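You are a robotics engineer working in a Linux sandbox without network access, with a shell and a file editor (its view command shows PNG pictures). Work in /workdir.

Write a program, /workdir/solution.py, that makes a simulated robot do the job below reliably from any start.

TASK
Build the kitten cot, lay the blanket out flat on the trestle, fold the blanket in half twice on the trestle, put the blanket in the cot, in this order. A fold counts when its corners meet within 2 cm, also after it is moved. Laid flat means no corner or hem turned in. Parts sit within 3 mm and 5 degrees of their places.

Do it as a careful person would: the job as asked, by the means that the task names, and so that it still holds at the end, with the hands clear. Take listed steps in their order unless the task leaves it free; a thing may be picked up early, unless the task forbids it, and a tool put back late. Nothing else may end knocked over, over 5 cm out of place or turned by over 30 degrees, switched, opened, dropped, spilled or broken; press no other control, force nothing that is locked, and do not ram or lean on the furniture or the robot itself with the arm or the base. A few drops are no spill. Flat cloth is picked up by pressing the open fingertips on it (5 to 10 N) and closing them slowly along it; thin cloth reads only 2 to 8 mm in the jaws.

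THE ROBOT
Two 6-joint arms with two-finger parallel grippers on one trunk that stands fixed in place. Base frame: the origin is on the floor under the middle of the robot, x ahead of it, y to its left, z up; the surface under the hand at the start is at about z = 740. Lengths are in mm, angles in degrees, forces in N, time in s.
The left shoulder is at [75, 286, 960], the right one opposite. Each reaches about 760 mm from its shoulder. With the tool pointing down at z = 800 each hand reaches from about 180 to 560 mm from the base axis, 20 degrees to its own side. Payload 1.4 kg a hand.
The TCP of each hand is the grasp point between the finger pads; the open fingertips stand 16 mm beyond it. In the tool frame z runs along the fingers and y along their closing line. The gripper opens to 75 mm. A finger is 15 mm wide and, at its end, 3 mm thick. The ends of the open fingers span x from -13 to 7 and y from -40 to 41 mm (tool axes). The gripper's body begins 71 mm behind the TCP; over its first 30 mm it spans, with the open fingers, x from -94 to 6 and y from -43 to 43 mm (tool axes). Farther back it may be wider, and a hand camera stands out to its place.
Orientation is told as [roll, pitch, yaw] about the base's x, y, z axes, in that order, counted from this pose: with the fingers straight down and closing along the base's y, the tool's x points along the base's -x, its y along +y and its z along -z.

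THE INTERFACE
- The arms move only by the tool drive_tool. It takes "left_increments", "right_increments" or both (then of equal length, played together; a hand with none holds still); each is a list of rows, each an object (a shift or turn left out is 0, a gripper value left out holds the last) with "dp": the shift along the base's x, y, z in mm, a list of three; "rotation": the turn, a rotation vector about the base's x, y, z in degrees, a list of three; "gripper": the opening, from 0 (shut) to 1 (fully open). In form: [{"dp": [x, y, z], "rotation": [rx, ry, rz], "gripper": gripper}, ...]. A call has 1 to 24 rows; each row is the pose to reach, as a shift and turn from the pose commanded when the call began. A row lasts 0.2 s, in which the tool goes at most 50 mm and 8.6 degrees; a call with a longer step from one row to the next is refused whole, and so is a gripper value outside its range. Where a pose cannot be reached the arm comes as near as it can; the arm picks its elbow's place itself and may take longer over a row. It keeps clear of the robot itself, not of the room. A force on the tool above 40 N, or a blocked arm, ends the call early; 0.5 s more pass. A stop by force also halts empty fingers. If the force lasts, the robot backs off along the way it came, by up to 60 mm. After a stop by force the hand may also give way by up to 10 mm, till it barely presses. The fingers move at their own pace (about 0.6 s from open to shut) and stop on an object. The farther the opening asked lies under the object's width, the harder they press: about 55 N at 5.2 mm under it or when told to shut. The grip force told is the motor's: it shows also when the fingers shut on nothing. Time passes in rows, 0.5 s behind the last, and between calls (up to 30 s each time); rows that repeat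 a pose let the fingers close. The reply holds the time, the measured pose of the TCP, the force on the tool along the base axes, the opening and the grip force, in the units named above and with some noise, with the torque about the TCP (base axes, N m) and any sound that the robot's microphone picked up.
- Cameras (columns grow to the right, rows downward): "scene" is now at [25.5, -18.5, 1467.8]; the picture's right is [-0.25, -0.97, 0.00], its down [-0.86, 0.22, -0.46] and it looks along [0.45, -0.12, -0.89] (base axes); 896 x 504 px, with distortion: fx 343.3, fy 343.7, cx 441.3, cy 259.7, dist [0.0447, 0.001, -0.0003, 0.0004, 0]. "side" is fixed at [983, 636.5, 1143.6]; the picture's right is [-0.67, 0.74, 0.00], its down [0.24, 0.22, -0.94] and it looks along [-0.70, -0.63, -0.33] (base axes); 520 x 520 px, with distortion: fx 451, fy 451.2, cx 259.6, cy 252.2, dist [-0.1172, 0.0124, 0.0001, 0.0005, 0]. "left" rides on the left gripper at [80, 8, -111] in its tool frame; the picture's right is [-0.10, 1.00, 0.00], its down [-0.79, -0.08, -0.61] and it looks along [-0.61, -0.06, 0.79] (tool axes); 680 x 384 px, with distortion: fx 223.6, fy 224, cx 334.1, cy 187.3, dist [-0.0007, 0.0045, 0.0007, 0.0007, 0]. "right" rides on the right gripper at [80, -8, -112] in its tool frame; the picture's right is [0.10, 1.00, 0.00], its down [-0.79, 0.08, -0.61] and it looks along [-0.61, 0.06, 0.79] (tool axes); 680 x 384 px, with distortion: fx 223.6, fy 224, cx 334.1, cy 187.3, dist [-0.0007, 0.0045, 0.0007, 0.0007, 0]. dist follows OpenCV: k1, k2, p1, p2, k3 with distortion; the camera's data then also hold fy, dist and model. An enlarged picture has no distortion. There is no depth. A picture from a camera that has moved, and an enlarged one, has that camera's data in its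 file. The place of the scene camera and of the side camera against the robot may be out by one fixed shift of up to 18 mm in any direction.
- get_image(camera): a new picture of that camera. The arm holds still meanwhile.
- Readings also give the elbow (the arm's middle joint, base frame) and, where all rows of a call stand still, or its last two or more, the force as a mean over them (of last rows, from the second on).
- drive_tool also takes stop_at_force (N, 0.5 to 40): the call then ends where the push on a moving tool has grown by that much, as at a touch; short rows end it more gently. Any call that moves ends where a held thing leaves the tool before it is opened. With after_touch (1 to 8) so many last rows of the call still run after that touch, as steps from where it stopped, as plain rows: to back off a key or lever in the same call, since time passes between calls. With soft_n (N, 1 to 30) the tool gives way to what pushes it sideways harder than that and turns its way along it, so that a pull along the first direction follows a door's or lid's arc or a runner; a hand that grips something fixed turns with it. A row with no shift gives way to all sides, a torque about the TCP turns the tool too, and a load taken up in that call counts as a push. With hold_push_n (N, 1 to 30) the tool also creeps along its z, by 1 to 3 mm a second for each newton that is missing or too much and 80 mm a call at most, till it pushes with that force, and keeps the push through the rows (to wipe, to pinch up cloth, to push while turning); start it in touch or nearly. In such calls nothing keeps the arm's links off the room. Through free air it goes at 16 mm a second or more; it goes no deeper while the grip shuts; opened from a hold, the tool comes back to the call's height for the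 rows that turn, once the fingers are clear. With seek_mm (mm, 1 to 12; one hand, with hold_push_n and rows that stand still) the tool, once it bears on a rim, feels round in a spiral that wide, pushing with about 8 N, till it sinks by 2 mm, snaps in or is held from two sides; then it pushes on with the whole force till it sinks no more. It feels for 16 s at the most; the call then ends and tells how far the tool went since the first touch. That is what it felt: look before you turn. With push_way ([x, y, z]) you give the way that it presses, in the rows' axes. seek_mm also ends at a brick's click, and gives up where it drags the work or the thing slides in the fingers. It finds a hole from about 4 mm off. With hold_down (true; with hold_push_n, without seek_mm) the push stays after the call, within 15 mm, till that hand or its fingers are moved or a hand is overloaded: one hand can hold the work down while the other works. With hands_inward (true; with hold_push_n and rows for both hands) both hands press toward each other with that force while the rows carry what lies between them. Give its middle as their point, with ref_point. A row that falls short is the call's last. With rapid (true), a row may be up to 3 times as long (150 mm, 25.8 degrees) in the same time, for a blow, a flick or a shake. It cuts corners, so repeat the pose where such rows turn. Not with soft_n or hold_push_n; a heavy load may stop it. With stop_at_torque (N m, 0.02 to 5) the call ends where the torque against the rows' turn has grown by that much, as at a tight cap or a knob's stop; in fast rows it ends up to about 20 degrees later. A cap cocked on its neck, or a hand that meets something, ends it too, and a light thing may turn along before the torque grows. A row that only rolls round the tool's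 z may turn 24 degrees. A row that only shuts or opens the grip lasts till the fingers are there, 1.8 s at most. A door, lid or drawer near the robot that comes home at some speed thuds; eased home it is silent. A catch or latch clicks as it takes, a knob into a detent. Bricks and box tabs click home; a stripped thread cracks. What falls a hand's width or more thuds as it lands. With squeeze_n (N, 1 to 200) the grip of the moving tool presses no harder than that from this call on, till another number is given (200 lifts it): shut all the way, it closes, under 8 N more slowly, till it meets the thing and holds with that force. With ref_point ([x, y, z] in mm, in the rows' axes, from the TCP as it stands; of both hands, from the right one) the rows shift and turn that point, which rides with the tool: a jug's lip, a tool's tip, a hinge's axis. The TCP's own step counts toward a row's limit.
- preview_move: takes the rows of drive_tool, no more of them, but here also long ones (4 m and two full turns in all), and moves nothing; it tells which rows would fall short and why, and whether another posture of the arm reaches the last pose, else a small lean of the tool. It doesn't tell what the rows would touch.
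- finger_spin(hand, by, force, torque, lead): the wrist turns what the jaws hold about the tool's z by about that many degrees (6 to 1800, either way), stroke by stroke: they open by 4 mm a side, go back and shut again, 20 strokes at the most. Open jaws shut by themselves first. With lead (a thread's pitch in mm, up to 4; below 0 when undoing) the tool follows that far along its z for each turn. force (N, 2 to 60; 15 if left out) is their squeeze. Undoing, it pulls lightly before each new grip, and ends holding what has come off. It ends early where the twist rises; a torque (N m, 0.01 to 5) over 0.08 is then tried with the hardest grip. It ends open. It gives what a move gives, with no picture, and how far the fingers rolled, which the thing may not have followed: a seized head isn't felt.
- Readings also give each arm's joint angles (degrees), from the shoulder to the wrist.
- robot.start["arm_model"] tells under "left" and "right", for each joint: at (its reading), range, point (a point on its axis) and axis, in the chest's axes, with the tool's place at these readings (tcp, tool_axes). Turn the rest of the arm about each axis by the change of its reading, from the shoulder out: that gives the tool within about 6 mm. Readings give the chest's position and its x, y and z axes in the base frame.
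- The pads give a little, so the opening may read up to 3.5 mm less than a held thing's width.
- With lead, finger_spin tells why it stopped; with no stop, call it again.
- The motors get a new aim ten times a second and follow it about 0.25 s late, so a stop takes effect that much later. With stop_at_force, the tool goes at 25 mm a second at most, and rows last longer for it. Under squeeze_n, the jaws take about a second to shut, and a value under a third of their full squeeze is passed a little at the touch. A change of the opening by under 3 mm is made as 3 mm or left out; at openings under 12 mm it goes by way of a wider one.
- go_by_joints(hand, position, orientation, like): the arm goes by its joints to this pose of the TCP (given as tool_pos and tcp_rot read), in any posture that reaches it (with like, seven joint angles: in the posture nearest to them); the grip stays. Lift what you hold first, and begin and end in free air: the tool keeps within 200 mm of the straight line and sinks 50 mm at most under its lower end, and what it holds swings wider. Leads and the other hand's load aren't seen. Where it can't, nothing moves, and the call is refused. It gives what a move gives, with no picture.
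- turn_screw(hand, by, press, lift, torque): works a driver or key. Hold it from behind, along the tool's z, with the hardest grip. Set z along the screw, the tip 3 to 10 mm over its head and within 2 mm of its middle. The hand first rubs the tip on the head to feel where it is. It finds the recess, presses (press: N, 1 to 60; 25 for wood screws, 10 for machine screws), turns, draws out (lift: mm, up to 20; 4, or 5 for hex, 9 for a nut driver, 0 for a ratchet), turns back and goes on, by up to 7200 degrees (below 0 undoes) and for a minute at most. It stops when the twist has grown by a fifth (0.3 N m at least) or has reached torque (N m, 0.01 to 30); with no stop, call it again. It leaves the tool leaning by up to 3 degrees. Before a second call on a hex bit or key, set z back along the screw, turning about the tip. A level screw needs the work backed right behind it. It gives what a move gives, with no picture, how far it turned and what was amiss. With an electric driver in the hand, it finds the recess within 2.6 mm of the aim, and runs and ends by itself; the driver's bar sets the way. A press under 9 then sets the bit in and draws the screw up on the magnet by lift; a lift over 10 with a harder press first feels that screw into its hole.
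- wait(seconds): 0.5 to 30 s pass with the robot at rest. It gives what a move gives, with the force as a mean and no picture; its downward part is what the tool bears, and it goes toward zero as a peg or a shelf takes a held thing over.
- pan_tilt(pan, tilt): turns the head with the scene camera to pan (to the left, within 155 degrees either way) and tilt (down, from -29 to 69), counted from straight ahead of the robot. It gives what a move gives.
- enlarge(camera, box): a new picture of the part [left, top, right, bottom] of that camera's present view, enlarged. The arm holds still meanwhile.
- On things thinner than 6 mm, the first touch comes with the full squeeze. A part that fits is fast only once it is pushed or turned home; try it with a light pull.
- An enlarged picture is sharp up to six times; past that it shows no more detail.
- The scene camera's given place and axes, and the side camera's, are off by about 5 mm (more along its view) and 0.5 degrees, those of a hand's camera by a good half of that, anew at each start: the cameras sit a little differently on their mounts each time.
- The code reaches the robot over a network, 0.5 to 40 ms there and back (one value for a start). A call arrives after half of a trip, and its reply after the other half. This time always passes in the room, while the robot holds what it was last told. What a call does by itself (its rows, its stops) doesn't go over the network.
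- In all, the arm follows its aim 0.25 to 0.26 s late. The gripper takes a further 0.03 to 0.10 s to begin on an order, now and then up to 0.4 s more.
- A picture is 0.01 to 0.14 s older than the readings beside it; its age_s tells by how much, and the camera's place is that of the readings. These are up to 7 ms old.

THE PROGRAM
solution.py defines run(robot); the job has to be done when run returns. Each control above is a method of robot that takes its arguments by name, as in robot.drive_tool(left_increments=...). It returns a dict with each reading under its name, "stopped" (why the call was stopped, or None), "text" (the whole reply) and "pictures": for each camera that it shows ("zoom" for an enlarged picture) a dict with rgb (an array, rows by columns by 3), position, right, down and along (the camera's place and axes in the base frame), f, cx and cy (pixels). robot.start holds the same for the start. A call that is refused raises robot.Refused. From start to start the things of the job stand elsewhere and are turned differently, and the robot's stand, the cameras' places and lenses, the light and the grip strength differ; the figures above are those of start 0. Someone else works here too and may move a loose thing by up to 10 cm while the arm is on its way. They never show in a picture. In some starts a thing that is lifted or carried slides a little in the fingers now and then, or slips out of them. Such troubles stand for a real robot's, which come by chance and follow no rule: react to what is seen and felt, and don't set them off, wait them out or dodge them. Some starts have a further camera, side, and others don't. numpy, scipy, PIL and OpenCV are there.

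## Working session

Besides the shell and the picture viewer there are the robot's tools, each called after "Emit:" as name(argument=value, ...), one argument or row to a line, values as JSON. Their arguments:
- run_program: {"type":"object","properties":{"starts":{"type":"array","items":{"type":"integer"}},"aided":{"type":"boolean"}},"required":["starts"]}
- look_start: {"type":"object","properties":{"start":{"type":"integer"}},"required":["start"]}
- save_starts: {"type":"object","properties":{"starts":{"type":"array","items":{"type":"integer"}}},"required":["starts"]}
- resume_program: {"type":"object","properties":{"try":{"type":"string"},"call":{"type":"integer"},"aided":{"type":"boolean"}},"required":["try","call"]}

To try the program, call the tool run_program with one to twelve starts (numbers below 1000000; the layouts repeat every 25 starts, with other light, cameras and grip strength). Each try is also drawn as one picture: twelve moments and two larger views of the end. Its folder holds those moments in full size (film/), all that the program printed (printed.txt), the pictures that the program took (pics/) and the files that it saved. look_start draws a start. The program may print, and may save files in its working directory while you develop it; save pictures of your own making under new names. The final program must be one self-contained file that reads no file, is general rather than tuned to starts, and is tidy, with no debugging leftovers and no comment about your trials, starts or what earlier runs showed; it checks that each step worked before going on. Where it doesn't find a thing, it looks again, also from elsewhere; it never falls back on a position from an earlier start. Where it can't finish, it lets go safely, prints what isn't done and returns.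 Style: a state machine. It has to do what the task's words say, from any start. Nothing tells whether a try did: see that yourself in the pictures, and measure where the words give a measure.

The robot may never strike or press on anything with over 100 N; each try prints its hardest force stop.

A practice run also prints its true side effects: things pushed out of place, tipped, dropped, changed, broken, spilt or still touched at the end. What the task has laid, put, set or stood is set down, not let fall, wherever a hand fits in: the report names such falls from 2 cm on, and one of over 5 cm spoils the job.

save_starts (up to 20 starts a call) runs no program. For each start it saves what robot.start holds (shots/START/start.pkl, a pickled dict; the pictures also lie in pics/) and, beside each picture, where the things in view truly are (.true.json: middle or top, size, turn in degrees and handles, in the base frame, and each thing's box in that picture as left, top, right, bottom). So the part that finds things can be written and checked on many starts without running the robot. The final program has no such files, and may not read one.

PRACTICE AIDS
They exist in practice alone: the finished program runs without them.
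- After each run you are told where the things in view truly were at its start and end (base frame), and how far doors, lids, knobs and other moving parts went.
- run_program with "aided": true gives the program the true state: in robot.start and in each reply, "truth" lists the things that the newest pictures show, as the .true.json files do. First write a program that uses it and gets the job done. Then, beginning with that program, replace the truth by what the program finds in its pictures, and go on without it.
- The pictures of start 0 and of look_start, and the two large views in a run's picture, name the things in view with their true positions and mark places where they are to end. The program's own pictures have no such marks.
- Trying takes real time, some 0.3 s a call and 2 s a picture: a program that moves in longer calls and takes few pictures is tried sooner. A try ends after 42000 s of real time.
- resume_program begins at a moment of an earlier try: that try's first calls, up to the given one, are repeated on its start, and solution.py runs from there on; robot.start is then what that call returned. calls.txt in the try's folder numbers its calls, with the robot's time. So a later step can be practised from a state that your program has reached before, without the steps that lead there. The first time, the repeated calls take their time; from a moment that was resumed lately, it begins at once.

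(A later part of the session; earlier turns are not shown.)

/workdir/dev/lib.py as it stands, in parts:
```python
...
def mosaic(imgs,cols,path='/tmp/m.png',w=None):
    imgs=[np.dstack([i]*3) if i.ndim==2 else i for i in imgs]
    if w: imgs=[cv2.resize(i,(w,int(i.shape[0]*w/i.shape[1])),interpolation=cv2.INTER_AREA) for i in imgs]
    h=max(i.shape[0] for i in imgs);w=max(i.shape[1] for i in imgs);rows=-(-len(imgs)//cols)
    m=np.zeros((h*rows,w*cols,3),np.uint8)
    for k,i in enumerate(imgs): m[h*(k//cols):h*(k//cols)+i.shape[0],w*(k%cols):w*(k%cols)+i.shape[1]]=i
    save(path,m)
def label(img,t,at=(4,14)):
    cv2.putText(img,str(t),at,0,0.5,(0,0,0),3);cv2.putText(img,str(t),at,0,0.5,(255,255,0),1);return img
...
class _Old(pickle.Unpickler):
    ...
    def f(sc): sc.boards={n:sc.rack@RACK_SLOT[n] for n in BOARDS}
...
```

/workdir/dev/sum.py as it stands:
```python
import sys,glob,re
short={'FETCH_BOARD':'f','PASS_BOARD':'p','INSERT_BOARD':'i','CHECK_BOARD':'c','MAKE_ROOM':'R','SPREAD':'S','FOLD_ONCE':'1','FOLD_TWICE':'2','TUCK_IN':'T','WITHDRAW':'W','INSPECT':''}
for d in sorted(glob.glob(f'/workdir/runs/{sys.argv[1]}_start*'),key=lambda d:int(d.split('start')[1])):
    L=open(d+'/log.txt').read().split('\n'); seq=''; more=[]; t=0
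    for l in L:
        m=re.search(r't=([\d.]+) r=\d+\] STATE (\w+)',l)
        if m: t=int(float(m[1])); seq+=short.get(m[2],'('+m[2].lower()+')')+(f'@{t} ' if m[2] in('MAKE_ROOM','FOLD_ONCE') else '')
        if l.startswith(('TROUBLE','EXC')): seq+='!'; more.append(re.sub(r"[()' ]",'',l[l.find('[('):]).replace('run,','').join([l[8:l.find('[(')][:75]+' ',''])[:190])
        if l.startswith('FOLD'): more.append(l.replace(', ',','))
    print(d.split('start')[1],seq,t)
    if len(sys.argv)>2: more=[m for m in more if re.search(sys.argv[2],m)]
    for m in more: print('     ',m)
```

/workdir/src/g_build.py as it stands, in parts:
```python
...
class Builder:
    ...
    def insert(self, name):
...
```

```bash
cd /workdir && python3 dev/sum.py 075 | cut -c1-200; for s in 5 7 11 14; do echo == $s; sed -n '/STATE FOLD_ONCE/,$p' runs/075_start$s/log.txt | grep -E "STATE|pinched|flap|stage|taken|over|laid|TROUBLE|FOLD|#" | cut -c1-250; done
```

```text
1 R@5 S1@144 2S!! 316
      FOLD0 [388 517 389 514] [ 3  2  4 12] [3 3 3 3] 0.98
      FOLD1 [197 527 202 517] A [26,16,19] B [20,-1,9]
      stopped in row 11 (left hand): the held thing left the tool; the commanded  [spread,154,spread,361,take_by_the_tail,299,grab,244,look,108,step_aside,160,travel,224,play,119,_send,145]
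      emError('halt')  [5,whole,236,47,trace,92]
5 R@5 S1@143 2!S!S!! 281
      FOLD0 [387 518 398 513] [ 3  0  3 11] [ 3  3  3 17] 0.98
      FOLD1 [194 533 197 510] A [13,2,8] B [5,-2,8]
      the fingers got no hold of the blanket  [fold_twice,163,fold_twice,189,fold,165,take,131]
      the fingers got no hold of the blanket  [spread,154,spread,361,take_by_the_tail,291,grab,249]
      the fingers got no hold of the blanket  [spread,154,spread,361,take_by_the_tail,291,grab,249]
      emError('halt')  [5,whole,236,47,trace,92]
7 R@4 S1@216 2(draw_cot_near)T(tidy_up)W 419
      FOLD0 [394 516 392 515] [11  0  0  6] [21  3  3  3] 0.99
      FOLD1 [196 523 196 522] A [12,3,11] B [7,-5,5]
      FOLD2 [201 272 211 253] [7,-5,7] [17,-7,11] [3,-20,27] max 20
      FOLDCOT [207 254 208 271] [16,-3,31] [27,2,32] [20,2,47] max 27
      FOLDCOT [210 245 214 276] [16,-2,31] [27,1,32] [20,2,47] max 27
9 R@5 SS!! 428
      no long edge of the blanket was found  [spread,154,spread,361,lay_out,354]
      emError('halt')  [5,whole,236,47,trace,92]
10 R@4 SS!! 348
      the blanket is out of reach  [spread,154,spread,361,lay_out,344,trade,330,grab,247,pinch,136,plan,117]
      emError('halt')  [5,whole,236,47,trace,92]
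11 R@4 SS1@188 2(draw_cot_near)T(tidy_up)W 388
      FOLD0 [393 519 378 513] [13  2 21  7] [10  5  3 14] 0.98
      FOLD1 [193 533 195 520] A [15,10,7] B [8,2,14]
      FOLD2 [210 285 208 248] [7,2,10] [38,0,3] [21,-15,19] max 38
      FOLDCOT [199 264 126 327] [36,-65,64] [267,68,31] [254,67,37] max 275
      FOLDCOT [201 263 125 344] [38,-69,64] [269,64,31] [257,63,37] max 276
13 R@5 S!! 289
      no long edge of the blanket was found  [spread,154,spread,361,lay_out,354]
      emError('halt')  [5,whole,236,47,trace,92]
14 R@4 S1@195 2(draw_cot_near)T(tidy_up)W 377
      FOLD0 [389 519 398 511] [ 4  0  5 15] [ 3  3  3 19] 0.98
      FOLD1 [192 538 204 516] A [37,24,3] B [24,-16,16]
      FOLD2 [188 278 199 246] [19,2,6] [12,9,20] [-138,-225,3] max 277
      FOLDCOT [193 244 236 259] [23,6,31] [13,14,37] [-193,-204,31] max 301
      FOLDCOT [199 259 239 261] [20,5,31] [19,14,39] [-199,-202,31] max 307
== 5
[70 t=143.9 r=542] STATE FOLD_ONCE 
[76 t=152.7 r=572] pinched [('l', 2.6, array([-10,   8,  43])), ('r', 2.6, array([-12,  -3,  42]))] CORNER [[-1, 3, 16]] CORNER [[1, -7, 19]] d009_pinched.jpg
[78 t=154.1 r=580] flap left 27.64 tip [12, -21, 25] hem [None, 21, 21] 
[78 t=154.1 r=580] flap right 18.55 tip [11, 24, 21] hem [None, None, 20] 
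[84 t=165.6 r=640] stage l tip [-28, -17, 16] off [-1, 0, -1] z [-0.1 -0.4 -0.9] C [[-9, 9, 3], [-26, -13, 35]] r tip [-19, 18, 17] off [0, 1, 0] z [-0.2  0.1 -1. ] C [[5, 10, 3], [-14, 20, 36]] d012_stage.jpg
[85 t=169.1 r=651] STATE INSPECT 
FOLD1 [194 533 197 510] A [13, 2, 8] B [5, -2, 8]
[89 t=170.7 r=655] STATE FOLD_TWICE 
[96 t=188.9 r=710] pinched [('l', 5.9, array([-3,  2, 40])), ('r', 0.0, array([ 0, -2, 38]))] CORNER [[-8, -1, 9], [-10, 6, 8]] CORNER [[78, 101, 11]] d015_pinched.jpg
   # 97 drive_tool 191.0 ['right hand out of reach, approached as far as the arm can: row 5 (row 5: the arm would meet the other arm; short by 17.0 mm and 3.0 degrees)']
   # 98 drive_tool 191.7 ['right hand out of reach, approached as far as the arm can: row 1 (row 1: the arm would meet the other arm; short by 32.0 mm and 7.0 degrees)']
   # 99 drive_tool 192.4 ['right hand out of reach, approached as far as the arm can: row 1 (row 1: the arm would meet the other arm; short by 9.0 mm and 7.0 degrees)']
   # 102 drive_tool 199.0 ['right hand out of reach, approached as far as the arm can: row 6 (row 6: the arm would meet the other arm; short by 4.0 mm and 0.0 degrees)']
[103 t=199.0 r=760] pinched [('r', 0.0, array([ 54, -33, 147]))] CORNER [[19, 83, -97]] d016_pinched.jpg
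TROUBLE the fingers got no hold of the blanket [('fold_twice', 163), ('fold_twice', 189), ('fold', 165), ('take', 131)]
   # 104 drive_tool 200.0 ['right hand out of reach, approached as far as the arm can: row 2 (row 2: the arm would meet the other arm; short by 12.0 mm and 1.0 degrees)']
   # 105 drive_tool 200.7 ['right hand out of reach, approached as far as the arm can: row 1 (row 1: the arm would meet the other arm; short by 31.0 mm and 5.0 degrees)']
   # 106 drive_tool 201.7 ['left hand out of reach, approached as far as the arm can: row 2 (row 2: the arm would meet the other arm; short by 10.0 mm and 4.0 degrees)']
[109 t=206.4 r=785] STATE INSPECT 
[111 t=208.3 r=787] STATE SPREAD 
   # 112 drive_tool 212.6 ['left hand out of reach, approached as far as the arm can: row 16 (row 16: joint 6 at its end (1 is at the shoulder); short by 4.0 mm and 4.0 degrees)']
   # 113 drive_tool 213.3 ['left hand out of reach, approached as far as the arm can: row 1 (row 1: joint 6 at its end (1 is at the shoulder); short by 22.0 mm and 7.0 degrees)']
[117 t=218.8 r=797] pinched [('l', 0.0, array([205,  57, 305]))] CORNER [[-16, -58, -296]] d018_pinched.jpg
   # 118 drive_tool 220.5 ["left hand out of reach, approached as far as the arm can: row 5 (row 5: the arm can't take that pose from this posture; short by 13.0 mm and 1.0 degrees)"]
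   # 120 drive_tool 223.5 ['left hand out of reach, approached as far as the arm can: row 11 (row 11: joint 6 at its end (1 is at the shoulder); short by 15.0 mm and 2.0 degrees)']
[124 t=228.9 r=807] pinched [('l', 0.0, array([195,  17, 300]))] CORNER [[-34, -20, -291]] d020_pinched.jpg
[131 t=240.3 r=819] pinched [('l', 0.0, array([196,  15, 299]))] CORNER [[-35, -20, -290]] d022_pinched.jpg
TROUBLE the fingers got no hold of the blanket [('spread', 154), ('spread', 361), ('take_by_the_tail', 291), ('grab', 249)]
[133 t=243.7 r=821] STATE INSPECT 
[135 t=245.8 r=824] STATE SPREAD 
[140 t=255.2 r=832] pinched [('l', 0.0, array([195,  15, 300]))] CORNER [[-35, -20, -291]] d024_pinched.jpg
[147 t=266.5 r=843] pinched [('l', 0.0, array([196,  17, 300]))] CORNER [[-34, -21, -291]] d026_pinched.jpg
[154 t=278.0 r=853] pinched [('l', 0.0, array([196,  15, 301]))] CORNER [[-35, -20, -292]] d028_pinched.jpg
TROUBLE the fingers got no hold of the blanket [('spread', 154), ('spread', 361), ('take_by_the_tail', 291), ('grab', 249)]
[156 t=281.6 r=856] STATE INSPECT 
== 7
[93 t=216.7 r=1112] STATE FOLD_ONCE 
[100 t=228.9 r=1140] pinched [('l', 3.0, array([-10,   7,  42])), ('r', 3.8, array([-11,  -7,  44]))] CORNER [[5, -6, 0]] CORNER [[1, 0, 21]] d015_pinched.jpg
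[102 t=230.6 r=1149] flap left 22.01 tip [7, -21, 24] hem [None, 16, 15] 
[102 t=230.6 r=1149] flap right 32.79 tip [8, 20, 25] hem [None, 23, 23] 
[108 t=242.2 r=1195] stage l tip [-21, -18, 18] off [1, -1, 1] z [-0.1 -0.3 -1. ] C [[3, 9, 3], [-19, -23, 20]] r tip [-33, 17, 17] off [-1, 0, 0] z [-0.3  0.6 -0.7] C [[7, 15, 3], [-22, 11, 36]] d018_stage.jpg
[109 t=246.0 r=1205] STATE INSPECT 
FOLD1 [196 523 196 522] A [12, 3, 11] B [7, -5, 5]
[113 t=248.2 r=1208] STATE FOLD_TWICE 
[120 t=267.4 r=1253] pinched [('l', 4.2, array([ 0, -1, 41])), ('r', 6.5, array([ 0, -2, 38]))] CORNER [[0, -4, 1], [-9, 12, 15]] CORNER [[84, 88, 4]] d021_pinched.jpg
[122 t=269.3 r=1263] flap left 29.28 tip [8, -22, 23] hem [15, 15, 17] 
[122 t=269.3 r=1263] flap right 27.80 tip [6, 21, 26] hem [None, None, None] 
[131 t=285.3 r=1338] stage l tip [-30, -22, 23] off [0, -5, 0] z [ 0.3 -0.  -1. ] C [[-3, -3, 3], [4, -9, 7], [-25, -31, 28], [-43, -15, 34]] r tip [-28, 24, 26] off [0, 7, 3] z [-0.6  0.3 -0.8] C [] d024_stage.jpg
[132 t=289.2 r=1351] STATE INSPECT 
FOLD2 [201 272 211 253] [7, -5, 7] [17, -7, 11] [3, -20, 27] max 20
[135 t=292.1 r=1354] STATE DRAW_COT_NEAR 
[156 t=323.1 r=1387] STATE INSPECT 
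[157 t=323.1 r=1388] STATE TUCK_IN 
[163 t=334.9 r=1422] pinched [('l', 8.7, array([-12, -10,  38])), ('r', 9.9, array([-12,  17,  40]))] CORNER [[-146, 139, 41]] CORNER [[0, 26, -6], [-7, 27, 9], [-3, 16, 39], [2, 31, 33]] d028_pinched.jpg
[164 t=334.9 r=1423] taken [[0, 0, 34], [6, 4, 50], [1, -5, 74], [-5, 10, 80]] max 16 span 193.64 196.07 [8.7, 9.9] d029_taken.jpg
[168 t=346.7 r=1493] over [[0, 0, 221], [13, 4, 240], [14, -9, 264], [7, 2, 273]] max 16 span 182.49 187.69 [8.4, 9.5] d030_over.jpg
[170 t=352.0 r=1528] laid [[0, 0, 31], [24, 7, 42], [32, -9, 62], [25, -1, 74]] max 33 span 187.60 188.37 [8.0, 9.5] d031_laid.jpg
FOLDCOT [207 254 208 271] [16, -3, 31] [27, 2, 32] [20, 2, 47] max 27
[174 t=372.2 r=1609] STATE TIDY_UP 
FOLDCOT [210 245 214 276] [16, -2, 31] [27, 1, 32] [20, 2, 47] max 27
[208 t=419.9 r=1753] STATE WITHDRAW 
== 11
[88 t=188.5 r=933] STATE FOLD_ONCE 
[95 t=201.2 r=966] pinched [('l', 2.4, array([-8,  7, 43])), ('r', 2.8, array([-13,  -4,  43]))] CORNER [[6, 1, 15]] CORNER [[-2, -4, 10]] d017_pinched.jpg
[97 t=202.9 r=974] flap left 12.00 tip [11, -22, 23] hem [None, 20, 20] 
[97 t=202.9 r=975] flap right 23.68 tip [9, 21, 22] hem [None, None, 22] 
[104 t=215.6 r=1031] stage l tip [-12, -17, 16] off [0, 0, -1] z [ 0.  -0.6 -0.8] C [[12, 13, 3], [-4, -5, 33]] r tip [-23, 18, 15] off [1, 1, -2] z [-0.3 -0.1 -1. ] C [[3, 16, 5], [-19, 26, 28]] d020_stage.jpg
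[105 t=219.1 r=1041] STATE INSPECT 
FOLD1 [193 533 195 520] A [15, 10, 7] B [8, 2, 14]
[109 t=220.8 r=1045] STATE FOLD_TWICE 
[116 t=240.5 r=1089] pinched [('l', 3.2, array([-2,  0, 43])), ('r', 4.4, array([-1, -1, 37]))] CORNER [[-2, 0, 2], [-8, 16, 11]] CORNER [[82, 95, 8]] d023_pinched.jpg
[118 t=242.4 r=1098] flap left 31.36 tip [8, -25, 18] hem [22, 21, 20] 
[118 t=242.4 r=1098] flap right 27.05 tip [8, 18, 25] hem [None, None, None] 
[127 t=258.8 r=1173] stage l tip [-30, -22, 23] off [2, -5, 0] z [ 0.3  0.1 -1. ] C [[-18, -8, 2], [-14, -5, 14], [-45, -12, 30], [-26, -25, 33]] r tip [-31, 28, 32] off [-4, 11, 9] z [-0.4  0.4 -0.8] C [] d026_stage.jpg
[128 t=262.4 r=1186] STATE INSPECT 
FOLD2 [210 285 208 248] [7, 2, 10] [38, 0, 3] [21, -15, 19] max 38
[131 t=265.2 r=1190] STATE DRAW_COT_NEAR 
[155 t=302.4 r=1231] STATE INSPECT 
[156 t=302.4 r=1231] STATE TUCK_IN 
[163 t=316.7 r=1276] pinched [('l', 9.8, array([-9, -7, 39])), ('r', 3.8, array([-15,  13,  40]))] CORNER [[-148, 117, -36]] CORNER [[1, 12, -4], [1, -10, 16], [-29, 6, -37], [-33, 14, -32]] d030_pinched.jpg
[164 t=316.7 r=1277] taken [[0, 0, 3], [8, -3, 8], [-19, -25, 36], [-34, -8, 57]] max 42 span 204.41 197.68 [9.8, 3.8] d031_taken.jpg
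[168 t=328.1 r=1324] over [[0, 0, 32], [-105, -12, 96], [-130, -246, 240], [-139, -239, 269]] max 278 span 188.34 189.63 [9.4, 3.6] d032_over.jpg
[170 t=333.5 r=1350] laid [[0, 0, 6], [-63, -37, 64], [42, -243, 45], [37, -240, 76]] max 246 span 189.09 190.31 [9.2, 3.6] d033_laid.jpg
FOLDCOT [199 264 126 327] [36, -65, 64] [267, 68, 31] [254, 67, 37] max 275
[174 t=344.6 r=1385] STATE TIDY_UP 
FOLDCOT [201 263 125 344] [38, -69, 64] [269, 64, 31] [257, 63, 37] max 276
[207 t=388.5 r=1460] STATE WITHDRAW 
== 14
[95 t=195.4 r=966] STATE FOLD_ONCE 
[102 t=207.4 r=993] pinched [('l', 2.8, array([-5, 11, 42])), ('r', 3.2, array([-12,   2,  43]))] CORNER [[3, -4, 20]] CORNER [[-12, -17, 0]] d013_pinched.jpg
[104 t=209.4 r=1001] flap left 30.79 tip [12, -21, 23] hem [None, None, 20] 
[104 t=209.4 r=1001] flap right 34.22 tip [12, 23, 21] hem [None, None, None] 
[111 t=221.3 r=1052] stage l tip [-30, -21, 19] off [1, -4, 2] z [-0.3 -0.3 -0.9] C [[0, 6, 3], [-21, -35, 37]] r tip [-34, 21, 18] off [0, 4, 1] z [-0.1  0.1 -1. ] C [[4, 13, 3], [-54, 11, 16]] d016_stage.jpg
[112 t=224.8 r=1064] STATE INSPECT 
FOLD1 [192 538 204 516] A [37, 24, 3] B [24, -16, 16]
[116 t=227.0 r=1068] STATE FOLD_TWICE 
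[123 t=246.7 r=1107] pinched [('l', 0.0, array([-4,  0, 40])), ('r', 6.0, array([-1,  0, 38]))] CORNER [[-6, 21, 7], [-34, -14, -37]] CORNER [[105, 108, 9]] d019_pinched.jpg
[128 t=256.7 r=1147] pinched [('l', 3.4, array([-2,  0, 41]))] CORNER [[-7, -13, 11], [-19, 18, 9]] d020_pinched.jpg
[130 t=258.8 r=1160] flap left 28.41 tip [8, -21, 22] hem [22, 19, 19] 
[130 t=258.8 r=1160] flap right 21.85 tip [7, 18, 22] hem [None, None, None] 
[139 t=274.6 r=1233] stage l tip [-28, -18, 23] off [0, -1, 0] z [ 0.4 -0.  -0.9] C [[-17, -12, 2], [3, -11, 4], [-41, -2, 15]] r tip [-23, 18, 25] off [-1, 1, 2] z [-0.3  0.3 -0.9] C [[-141, -40, 4]] d023_stage.jpg
[140 t=278.2 r=1246] STATE INSPECT 
FOLD2 [188 278 199 246] [19, 2, 6] [12, 9, 20] [-138, -225, 3] max 277
[143 t=281.0 r=1250] STATE DRAW_COT_NEAR 
[162 t=308.1 r=1283] STATE INSPECT 
[163 t=308.1 r=1284] STATE TUCK_IN 
[170 t=324.4 r=1329] pinched [('l', 8.4, array([-18, -22,  40])), ('r', 9.2, array([-14,   5,  39]))] CORNER [[84, 170, -37]] CORNER [[-4, 19, -5], [-4, 35, 13], [-8, 28, 27]] d027_pinched.jpg
[171 t=324.4 r=1330] taken [[0, 0, 34], [13, -9, 53], [10, -2, 67], [-216, 109, 3]] max 257 span 192.46 189.57 [8.4, 9.2] d028_taken.jpg
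[175 t=336.0 r=1380] over [[0, 0, 260], [14, -14, 274], [14, -8, 290], [-119, 165, 128]] max 223 span 179.45 181.57 [6.8, 8.8] d029_over.jpg
[177 t=341.7 r=1405] laid [[0, 0, 43], [13, -14, 57], [14, -7, 73], [-223, 145, 31]] max 284 span 183.98 182.27 [6.8, 8.8] d030_laid.jpg
FOLDCOT [193 244 236 259] [23, 6, 31] [13, 14, 37] [-193, -204, 31] max 301
[181 t=362.6 r=1478] STATE TIDY_UP 
FOLDCOT [199 259 239 261] [20, 5, 31] [19, 14, 39] [-199, -202, 31] max 307
[196 t=377.2 r=1525] STATE WITHDRAW 
```

```bash
cd /workdir && ls runs/075_start7/*.jpg | tail -22 | xargs -n1 basename | tr '\n' ' '; cat dev/pics.py; python3 - <<'E'
import sys; sys.path.insert(0,'/workdir/dev')
from lib import *
F=sorted(glob.glob('runs/075_start7/d0*.jpg'))
mosaic([label(cv2.resize(np.array(Image.open(f)),(520,380)),f[-16:]) for f in F[24:34] if 'd027' not in f],3)
E
```

```text
d014_blanket.jpg d015_pinched.jpg d016_blanket.jpg d017_blanket.jpg d018_stage.jpg d019_blanket.jpg d020_zoom.jpg d021_pinched.jpg d022_blanket.jpg d023_blanket.jpg d024_stage.jpg d025_blanket.jpg d026_zoom.jpg d027_blanket.jpg d028_pinched.jpg d029_taken.jpg d030_over.jpg d031_laid.jpg d032_blanket.jpg d033_zoom.jpg d034_blanket.jpg d035_zoom.jpg # usage: pics.py run starts kinds cols width [first last]
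import sys; sys.path.insert(0,'/workdir/dev')
from lib import *
run,starts,kinds,cols,w=sys.argv[1:6]; fs=[]
for s in starts.split(','):
    f=sorted(x for k in kinds.split(',') for x in glob.glob(f'/workdir/runs/{run}_start{s}/d*_{k}.jpg'))
    fs+=f[slice(*[int(x) if x!='-' else None for x in sys.argv[6:8]])] if len(sys.argv)>6 else f
w=int(w); ims=[]
for f in fs:
    i=np.array(Image.open(f)); k=min(w/i.shape[1],w*.5625/i.shape[0]); ims.append(label(cv2.resize(i,None,fx=k,fy=k,interpolation=cv2.INTER_AREA),f.split('start')[1][:-4]))
mosaic(ims,int(cols))
```

View /tmp/m.png

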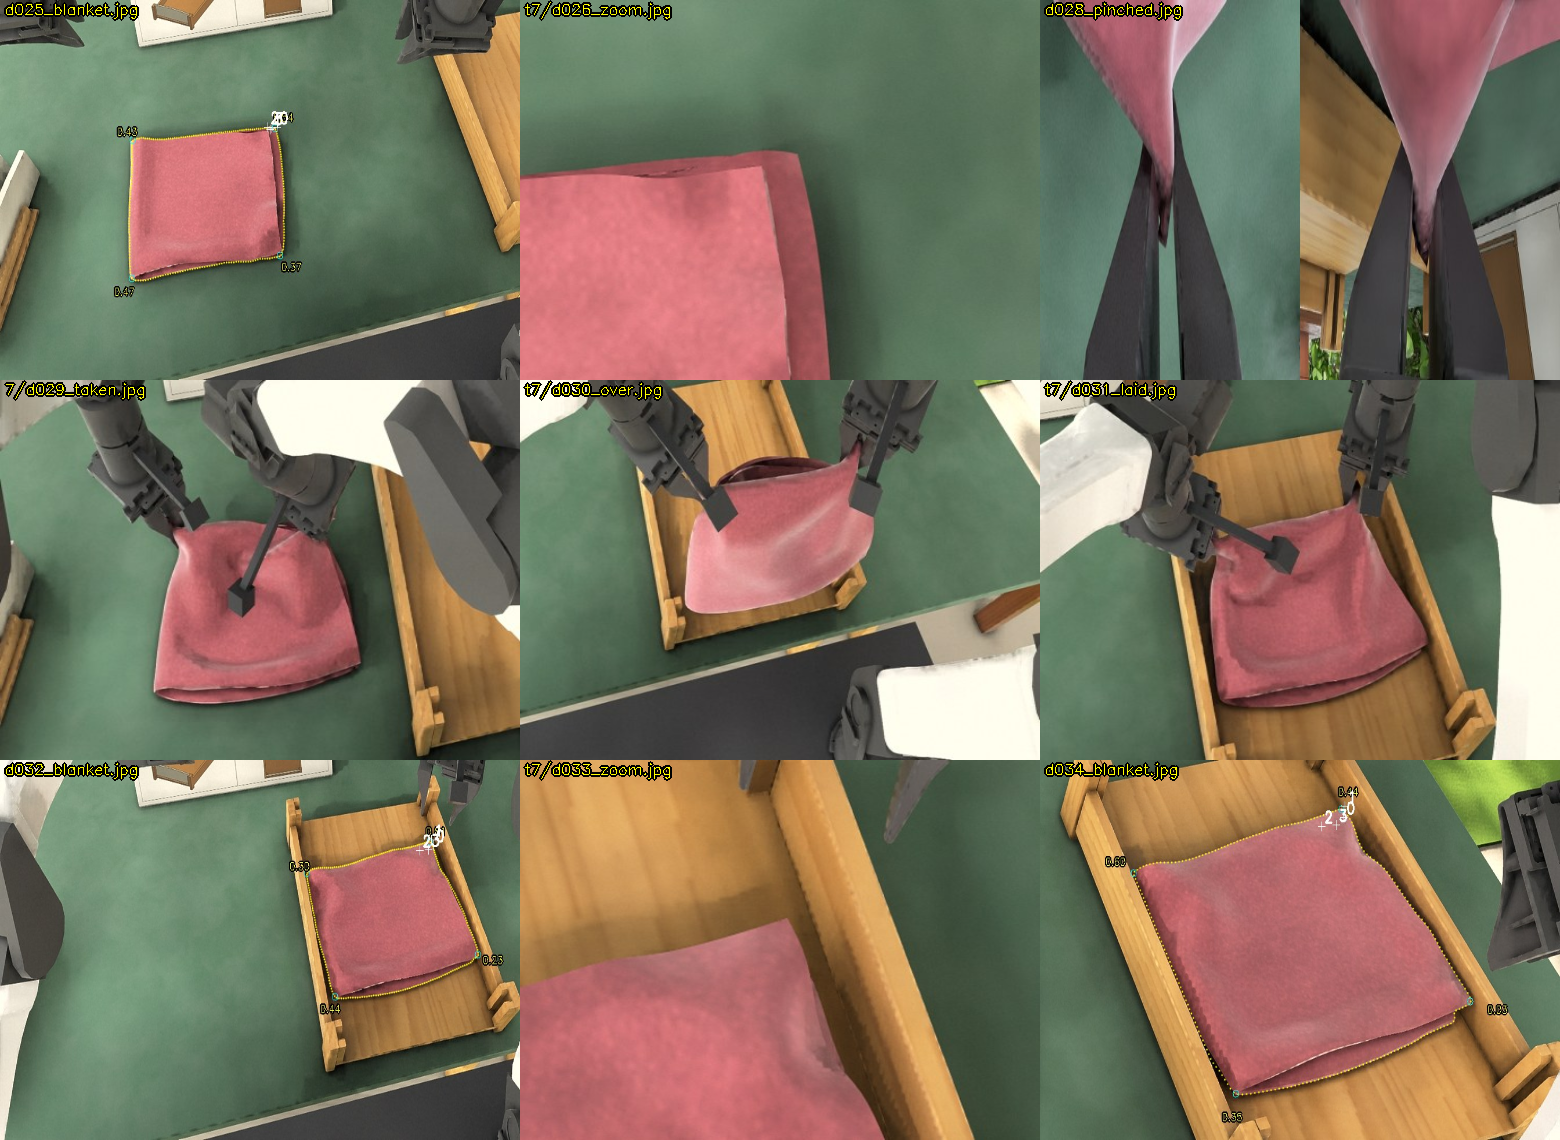

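```bash
cd /workdir && sed -n '/STATE FOLD_ONCE/,/STATE SPREAD/p' runs/075_start1/log.txt | grep -E "STATE|pinched|flap|stage|TROUBLE|FOLD|#|misfit" | cut -c1-250; python3 - <<'E'
import sys; sys.path.insert(0,'/workdir/dev')
from lib import *
ims=[]
for s in (1,14):
    F=sorted(glob.glob(f'runs/075_start{s}/d0*.jpg')); k=[i for i,f in enumerate(F) if 'zoom' in f][0]
    ims+=[label(cv2.resize(np.array(Image.open(F[k+i])),(560,300)),F[k+i][-18:]) for i in (-6,-4,-2,-1,0,1)]
mosaic(ims,3)
E
```

```text
[71 t=144.5 r=704] STATE FOLD_ONCE 
[78 t=156.9 r=742] pinched [('l', 3.5, array([-10,   8,  42])), ('r', 3.5, array([-11,   0,  44]))] CORNER [[6, -13, -2]] CORNER [[-14, -21, 13]] d009_pinched.jpg
[80 t=158.6 r=752] flap left 20.41 tip [9, -21, 24] hem [None, 19, 17] 
[80 t=158.6 r=752] flap right 30.52 tip [13, 22, 24] hem [None, None, 20] 
[87 t=170.6 r=828] stage l tip [-19, -20, 18] off [1, -3, 1] z [-0.1 -0.3 -1. ] C [[-1, 9, 3], [-17, -32, 18]] r tip [-30, 20, 17] off [1, 3, 0] z [-0.1  0.1 -1. ] C [[6, 14, 4], [-34, 11, 36]] d012_stage.jpg
[88 t=174.0 r=846] STATE INSPECT 
[90 t=176.2 r=849] misfit [197.7 527.1 202.4 517.6] 16.07 [ 4.   6.9 21.7  0.6] 
FOLD1 [197 527 202 517] A [26, 16, 19] B [20, -1, 9]
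[92 t=176.2 r=851] STATE FOLD_TWICE 
   # 96 drive_tool 191.8 ['stopped in row 8 (right hand): the force on the tool passed its limit at 40 N (the readings are from after the stop); the commanded pose is now the measured one']
[102 t=201.1 r=924] pinched [('l', 2.6, array([ 9, 12, 44])), ('r', 5.4, array([-22,  17,  45]))] CORNER [[0, 14, 12], [-15, -17, -41]] CORNER [[97, 131, -42]] d015_pinched.jpg
[104 t=202.8 r=932] flap left 29.19 tip [9, -24, 18] hem [19, 18, 17] 
[104 t=202.8 r=932] flap right 22.91 tip [6, 17, 25] hem [None, None, None] 
[113 t=218.3 r=1009] stage l tip [-27, -20, 22] off [2, -3, -1] z [ 0.3  0.1 -1. ] C [[-14, -14, 3], [-1, -8, 11], [-43, -12, 29]] r tip [-25, 20, 26] off [-2, 3, 3] z [-0.4  0.4 -0.8] C [[-166, -34, 17]] d018_stage.jpg
[114 t=221.7 r=1020] STATE INSPECT 
[116 t=224.3 r=1023] misfit [198.5 294.5 229.6 250.9] 35.20 [ 0.2 11.3 41.   2. ] 
[116 t=224.3 r=1023] STATE SPREAD 
```

View /tmp/m.png

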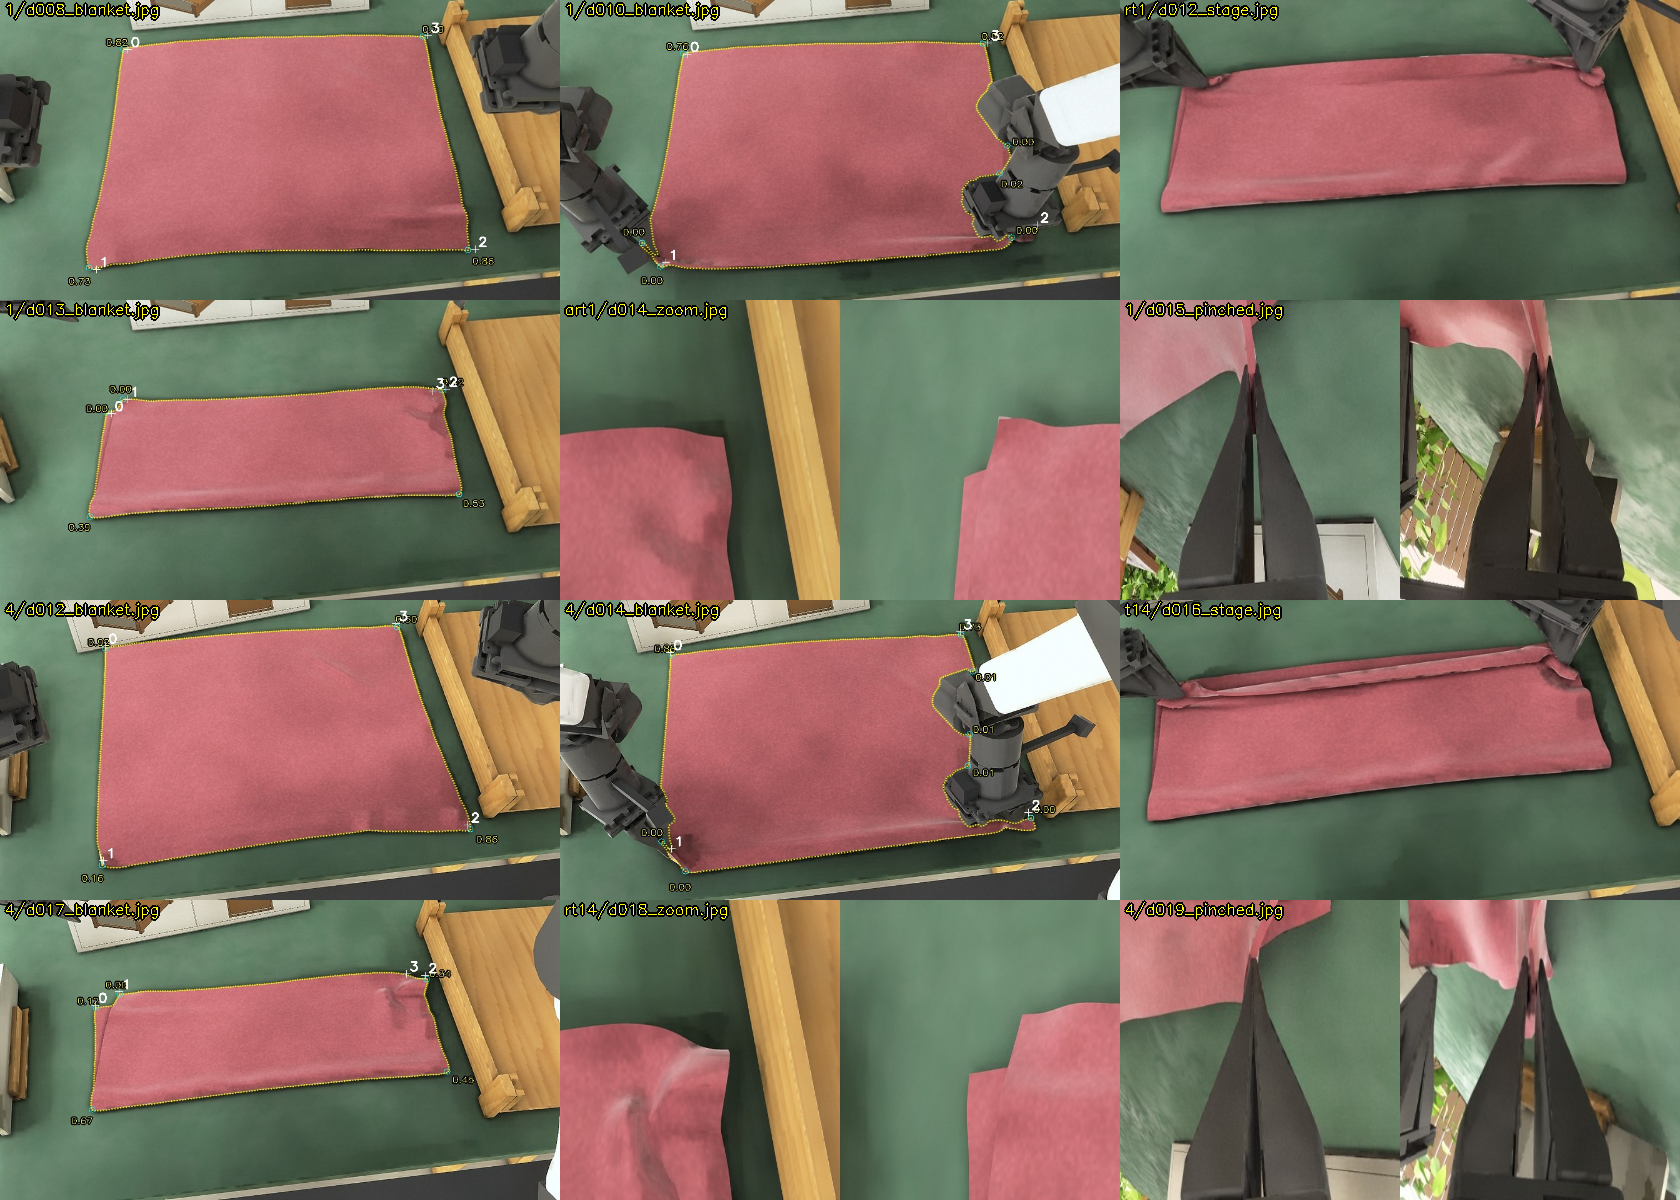

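```bash
cd /workdir && for s in 9 13 10; do echo == $s; grep -E "STATE SP|pinched|taut|slack|trade|TROUBLE|misfit|blanket|spot" runs/075_start$s/log.txt | sed -E 's/ r=[0-9]+//; s/array\([^)]*\)//g; s/TRUE.*\]\]//; s/_(blanket|pinched).jpg//; s/^\[[0-9]+ t=([0-9]+)\.[0-9]\]/\1/' | cut -c1-110 | paste -sd'|' ; done; python3 dev/pics.py 075 9,13 blanket 5 340
```

```text
== 9
5 spot [441.1 -17.3 740. ] -0.33 23.56 20 |38 spot [441.2  -7.3 740. ] -0.33 23.60 20 |38 blanket 0.23  0.22 d001|38 STATE SPREAD |52 pinched [('r', 4.2, )] CORNER [[-6, 8, -9]] d002|67 blanket 0.57  0.29 d003|79 pinched [('l', 4.0, )] CORNER [[0, 11, 8]] d004|87 taut 650.27 627.18 |98 blanket 0.41  0.46 d005|98 trade right [ 580.6 -118.   744. ] 0.88 5.48 |111 pinched [('r', 2.5, )] CORNER [[-7, 5, 0]] d006|117 taut 535.14 493.11 |129 blanket 0.77  0.90 d007|129 slack -5.36 15.00 4 |134 blanket 1.00  0.98 d008|134 misfit [377.6 514.3 368.8 512.2] 27.96 [5.6 4.  0.7 3.6] |134 STATE SPREAD |144 pinched [('r', 4.0, )] CORNER [[-20, -6, 0]] d009|165 blanket 0.50  0.32 d010|177 pinched [('l', 3.2, )] CORNER [[62, 38, -36]] d011|184 taut 565.06 541.11 |196 blanket 0.37  0.39 d012|196 trade right [ 508.8 -141.8  744. ] 0.78 5.01 |208 pinched [('r', 2.8, )] CORNER [[-7, 1, 7]] d013|215 taut 556.11 531.94 |226 blanket 0.29  0.32 d014|226 trade left [ 511.3 -144.2  744. ] 0.50 3.79 |243 pinched [('l', 4.0, )] CORNER [[-12, 48, -32]] d015|248 taut 350.00 280.54 |257 blanket 0.32  0.45 d016|257 trade right [611.1 -94.5 744. ] 0.41 5.00 |263 blanket 0.36  0.40 d017|272 pinched [('r', 4.0, )] CORNER [[-11, -4, 0]] d018|282 taut 609.85 581.60 |293 blanket 0.46  0.51 d019|293 trade left [576.3 -73.7 744. ] 0.87 4.30 |309 pinched [('l', 0.0, )] CORNER [[-32, 20, -31]] d020|311 blanket 0.56  0.55 d021|321 pinched [('l',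 2.5, )] CORNER [[-13, 14, -4]] d022|327 taut 390.00 362.29 |335 blanket 0.37  0.50 d023|335 trade right [ 595.8 -194.9  744. ] 0.00 3.67 |341 blanket 0.45  0.43 d024|350 pinched [('r', 4.8, )] CORNER [[-10, 0, 3]] d025|359 taut 647.54 626.33 |370 blanket 0.46  0.51 d026|370 trade right [573.   72.1 744. ] 0.71 4.20 |384 pinched [('r', 4.0, )] CORNER [[-7, -1, -4]] d027|390 taut 390.00 349.06 |399 blanket 0.37  0.27 d028|399 trade left [567.7 163.3 744. ] 0.00 3.98 |405 blanket 0.29  0.31 d029|415 pinched [('l', 4.0, )] CORNER [[52, -42, -14]] d030|TROUBLE no long edge of the blanket was found [('spread', 154), ('spread', 361), ('lay_out', 354)]|430 blanket 0.26  0.27 d031
== 13
5 spot [456.9  -4.1 740. ] 0.48 35.47 35 |40 spot [457.  -14.1 740. ] 0.48 35.53 35 |40 blanket 0.26  0.23 d001|40 STATE SPREAD |50 pinched [('r', 7.8, )] CORNER [[3, -26, 4]] d002|64 blanket 0.72  0.24 d003|76 pinched [('l', 5.9, )] CORNER [[8, 0, -35]] d004|84 taut 604.70 569.99 |95 blanket 0.46  0.50 d005|95 trade right [539.7 116.8 744. ] 0.93 4.23 |110 pinched [('r', 4.0, )] CORNER [[-7, 1, -4]] d006|114 taut 350.00 294.24 |123 blanket 0.42  0.41 d007|123 trade right [ 612.7 -185.7  744. ] 0.37 3.79 |130 blanket 0.39  0.38 d008|139 pinched [('r', 3.7, )] CORNER [[-12, 2, 1]] d009|149 taut 661.24 628.59 |160 blanket 0.45  0.49 d010|160 trade left [538.   85.5 744. ] 0.59 5.13 |175 pinched [('l', 2.8, )] CORNER [[-3, 10, -3]] d011|181 taut 497.75 455.32 |193 blanket 0.65  0.75 d012|193 slack 2.70 15.00 0 |199 taut 480.12 455.88 |211 blanket 0.68  0.77 d013|211 slack -24.87 15.00 0 |216 taut 484.29 460.58 |228 blanket 0.68  0.79 d014|228 trade right [ 442.5 -225.9  744. ] 0.01 1.81 |244 pinched [('r', 4.7, )] CORNER [[15, 160, -11]] d015|251 taut 547.39 502.48 |264 blanket 0.54  0.61 d016|264 trade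 right [ 480.1 -238.   744. ] 0.01 3.28 |277 pinched [('r', 4.3, )] CORNER [[26, -21, -30]] d017|TROUBLE no long edge of the blanket was found [('spread', 154), ('spread', 361), ('lay_out', 354)]|291 blanket 0.47  0.45 d018
== 10
4 spot [436.6 -46.5 740. ] -0.21 20.79 15 |34 spot [436.6 -46.5 740. ] -0.21 20.79 15 |34 blanket 0.25  0.23 d001|34 STATE SPREAD |44 pinched [('r', 3.7, )] CORNER [[12, 66, -23]] d002|58 blanket 0.58  0.22 d003|70 pinched [('l', 3.4, )] CORNER [[-1, 3, -1]] d004|78 taut 608.90 584.00 |90 blanket 0.50  0.55 d005|90 trade right [583.5  55.7 744. ] 0.87 4.30 |104 pinched [('r', 2.8, )] CORNER [[-5, -4, 20]] d006|109 taut 390.00 361.67 |118 blanket 0.46  0.47 d007|118 trade left [559.7 194.9 744. ] 0.04 3.54 |124 blanket 0.50  0.46 d008|134 pinched [('l', 6.2, )] CORNER [[-1, 4, 4]] d009|144 taut 682.65 646.88 |155 blanket 0.45  0.48 d010|155 trade left [576.5  -1.  744. ] 0.87 5.01 |169 pinched [('l', 2.5, )] CORNER [[-2, -2, 6]] d011|175 taut 488.86 462.27 |187 blanket 0.68  0.82 d012|187 slack -20.58 15.00 1 |192 blanket 0.89  0.85 d013|192 misfit [364.3 490.5 354.7 486. ] 18.03 [2.4 3.4 0.9 5. ] |192 STATE SPREAD |203 pinched [('l', 6.2, ), ('r', 6.8, )] CORNER [[0, -12, -13]] CORNER [[0, -3, 7]] d014|209 taut 527.28 481.20 |221 blanket 0.68  0.80 d015|221 slack 36.68 15.00 1 |227 taut 512.65 486.82 |239 blanket 0.68  0.81 d016|239 slack 19.48 51.68 1 |246 taut 558.12 507.70 |258 blanket 0.66  0.81 d017|258 trade right [ 443.4 -271.   744. ] 0.00 1.85 |272 pinched [('r', 4.3, )] CORNER [[-5, 134, -25]] d018|280 taut 590.47 544.01 |291 blanket 0.39  0.44 d019|291 trade left [486.7  90.8 744. ] 0.76 3.71 |303 pinched [('l', 2.2, )] CORNER [[-2, -6, 7]] d020|311 taut 556.64 527.54 |322 blanket 0.45  0.53 d021|322 trade right [ 411.7 -320.   744. ]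 0.31 4.42 |335 pinched [('r', 0.0, )] CORNER [[-45, 11, 2], [45, -1, -33]] d022|337 blanket 0.57  0.58 d023|TROUBLE the blanket is out of reach [('spread', 154), ('spread', 361), ('lay_out', 344), ('trade', 330), ('gra|350 blanket 0.50  0.50 d024
```

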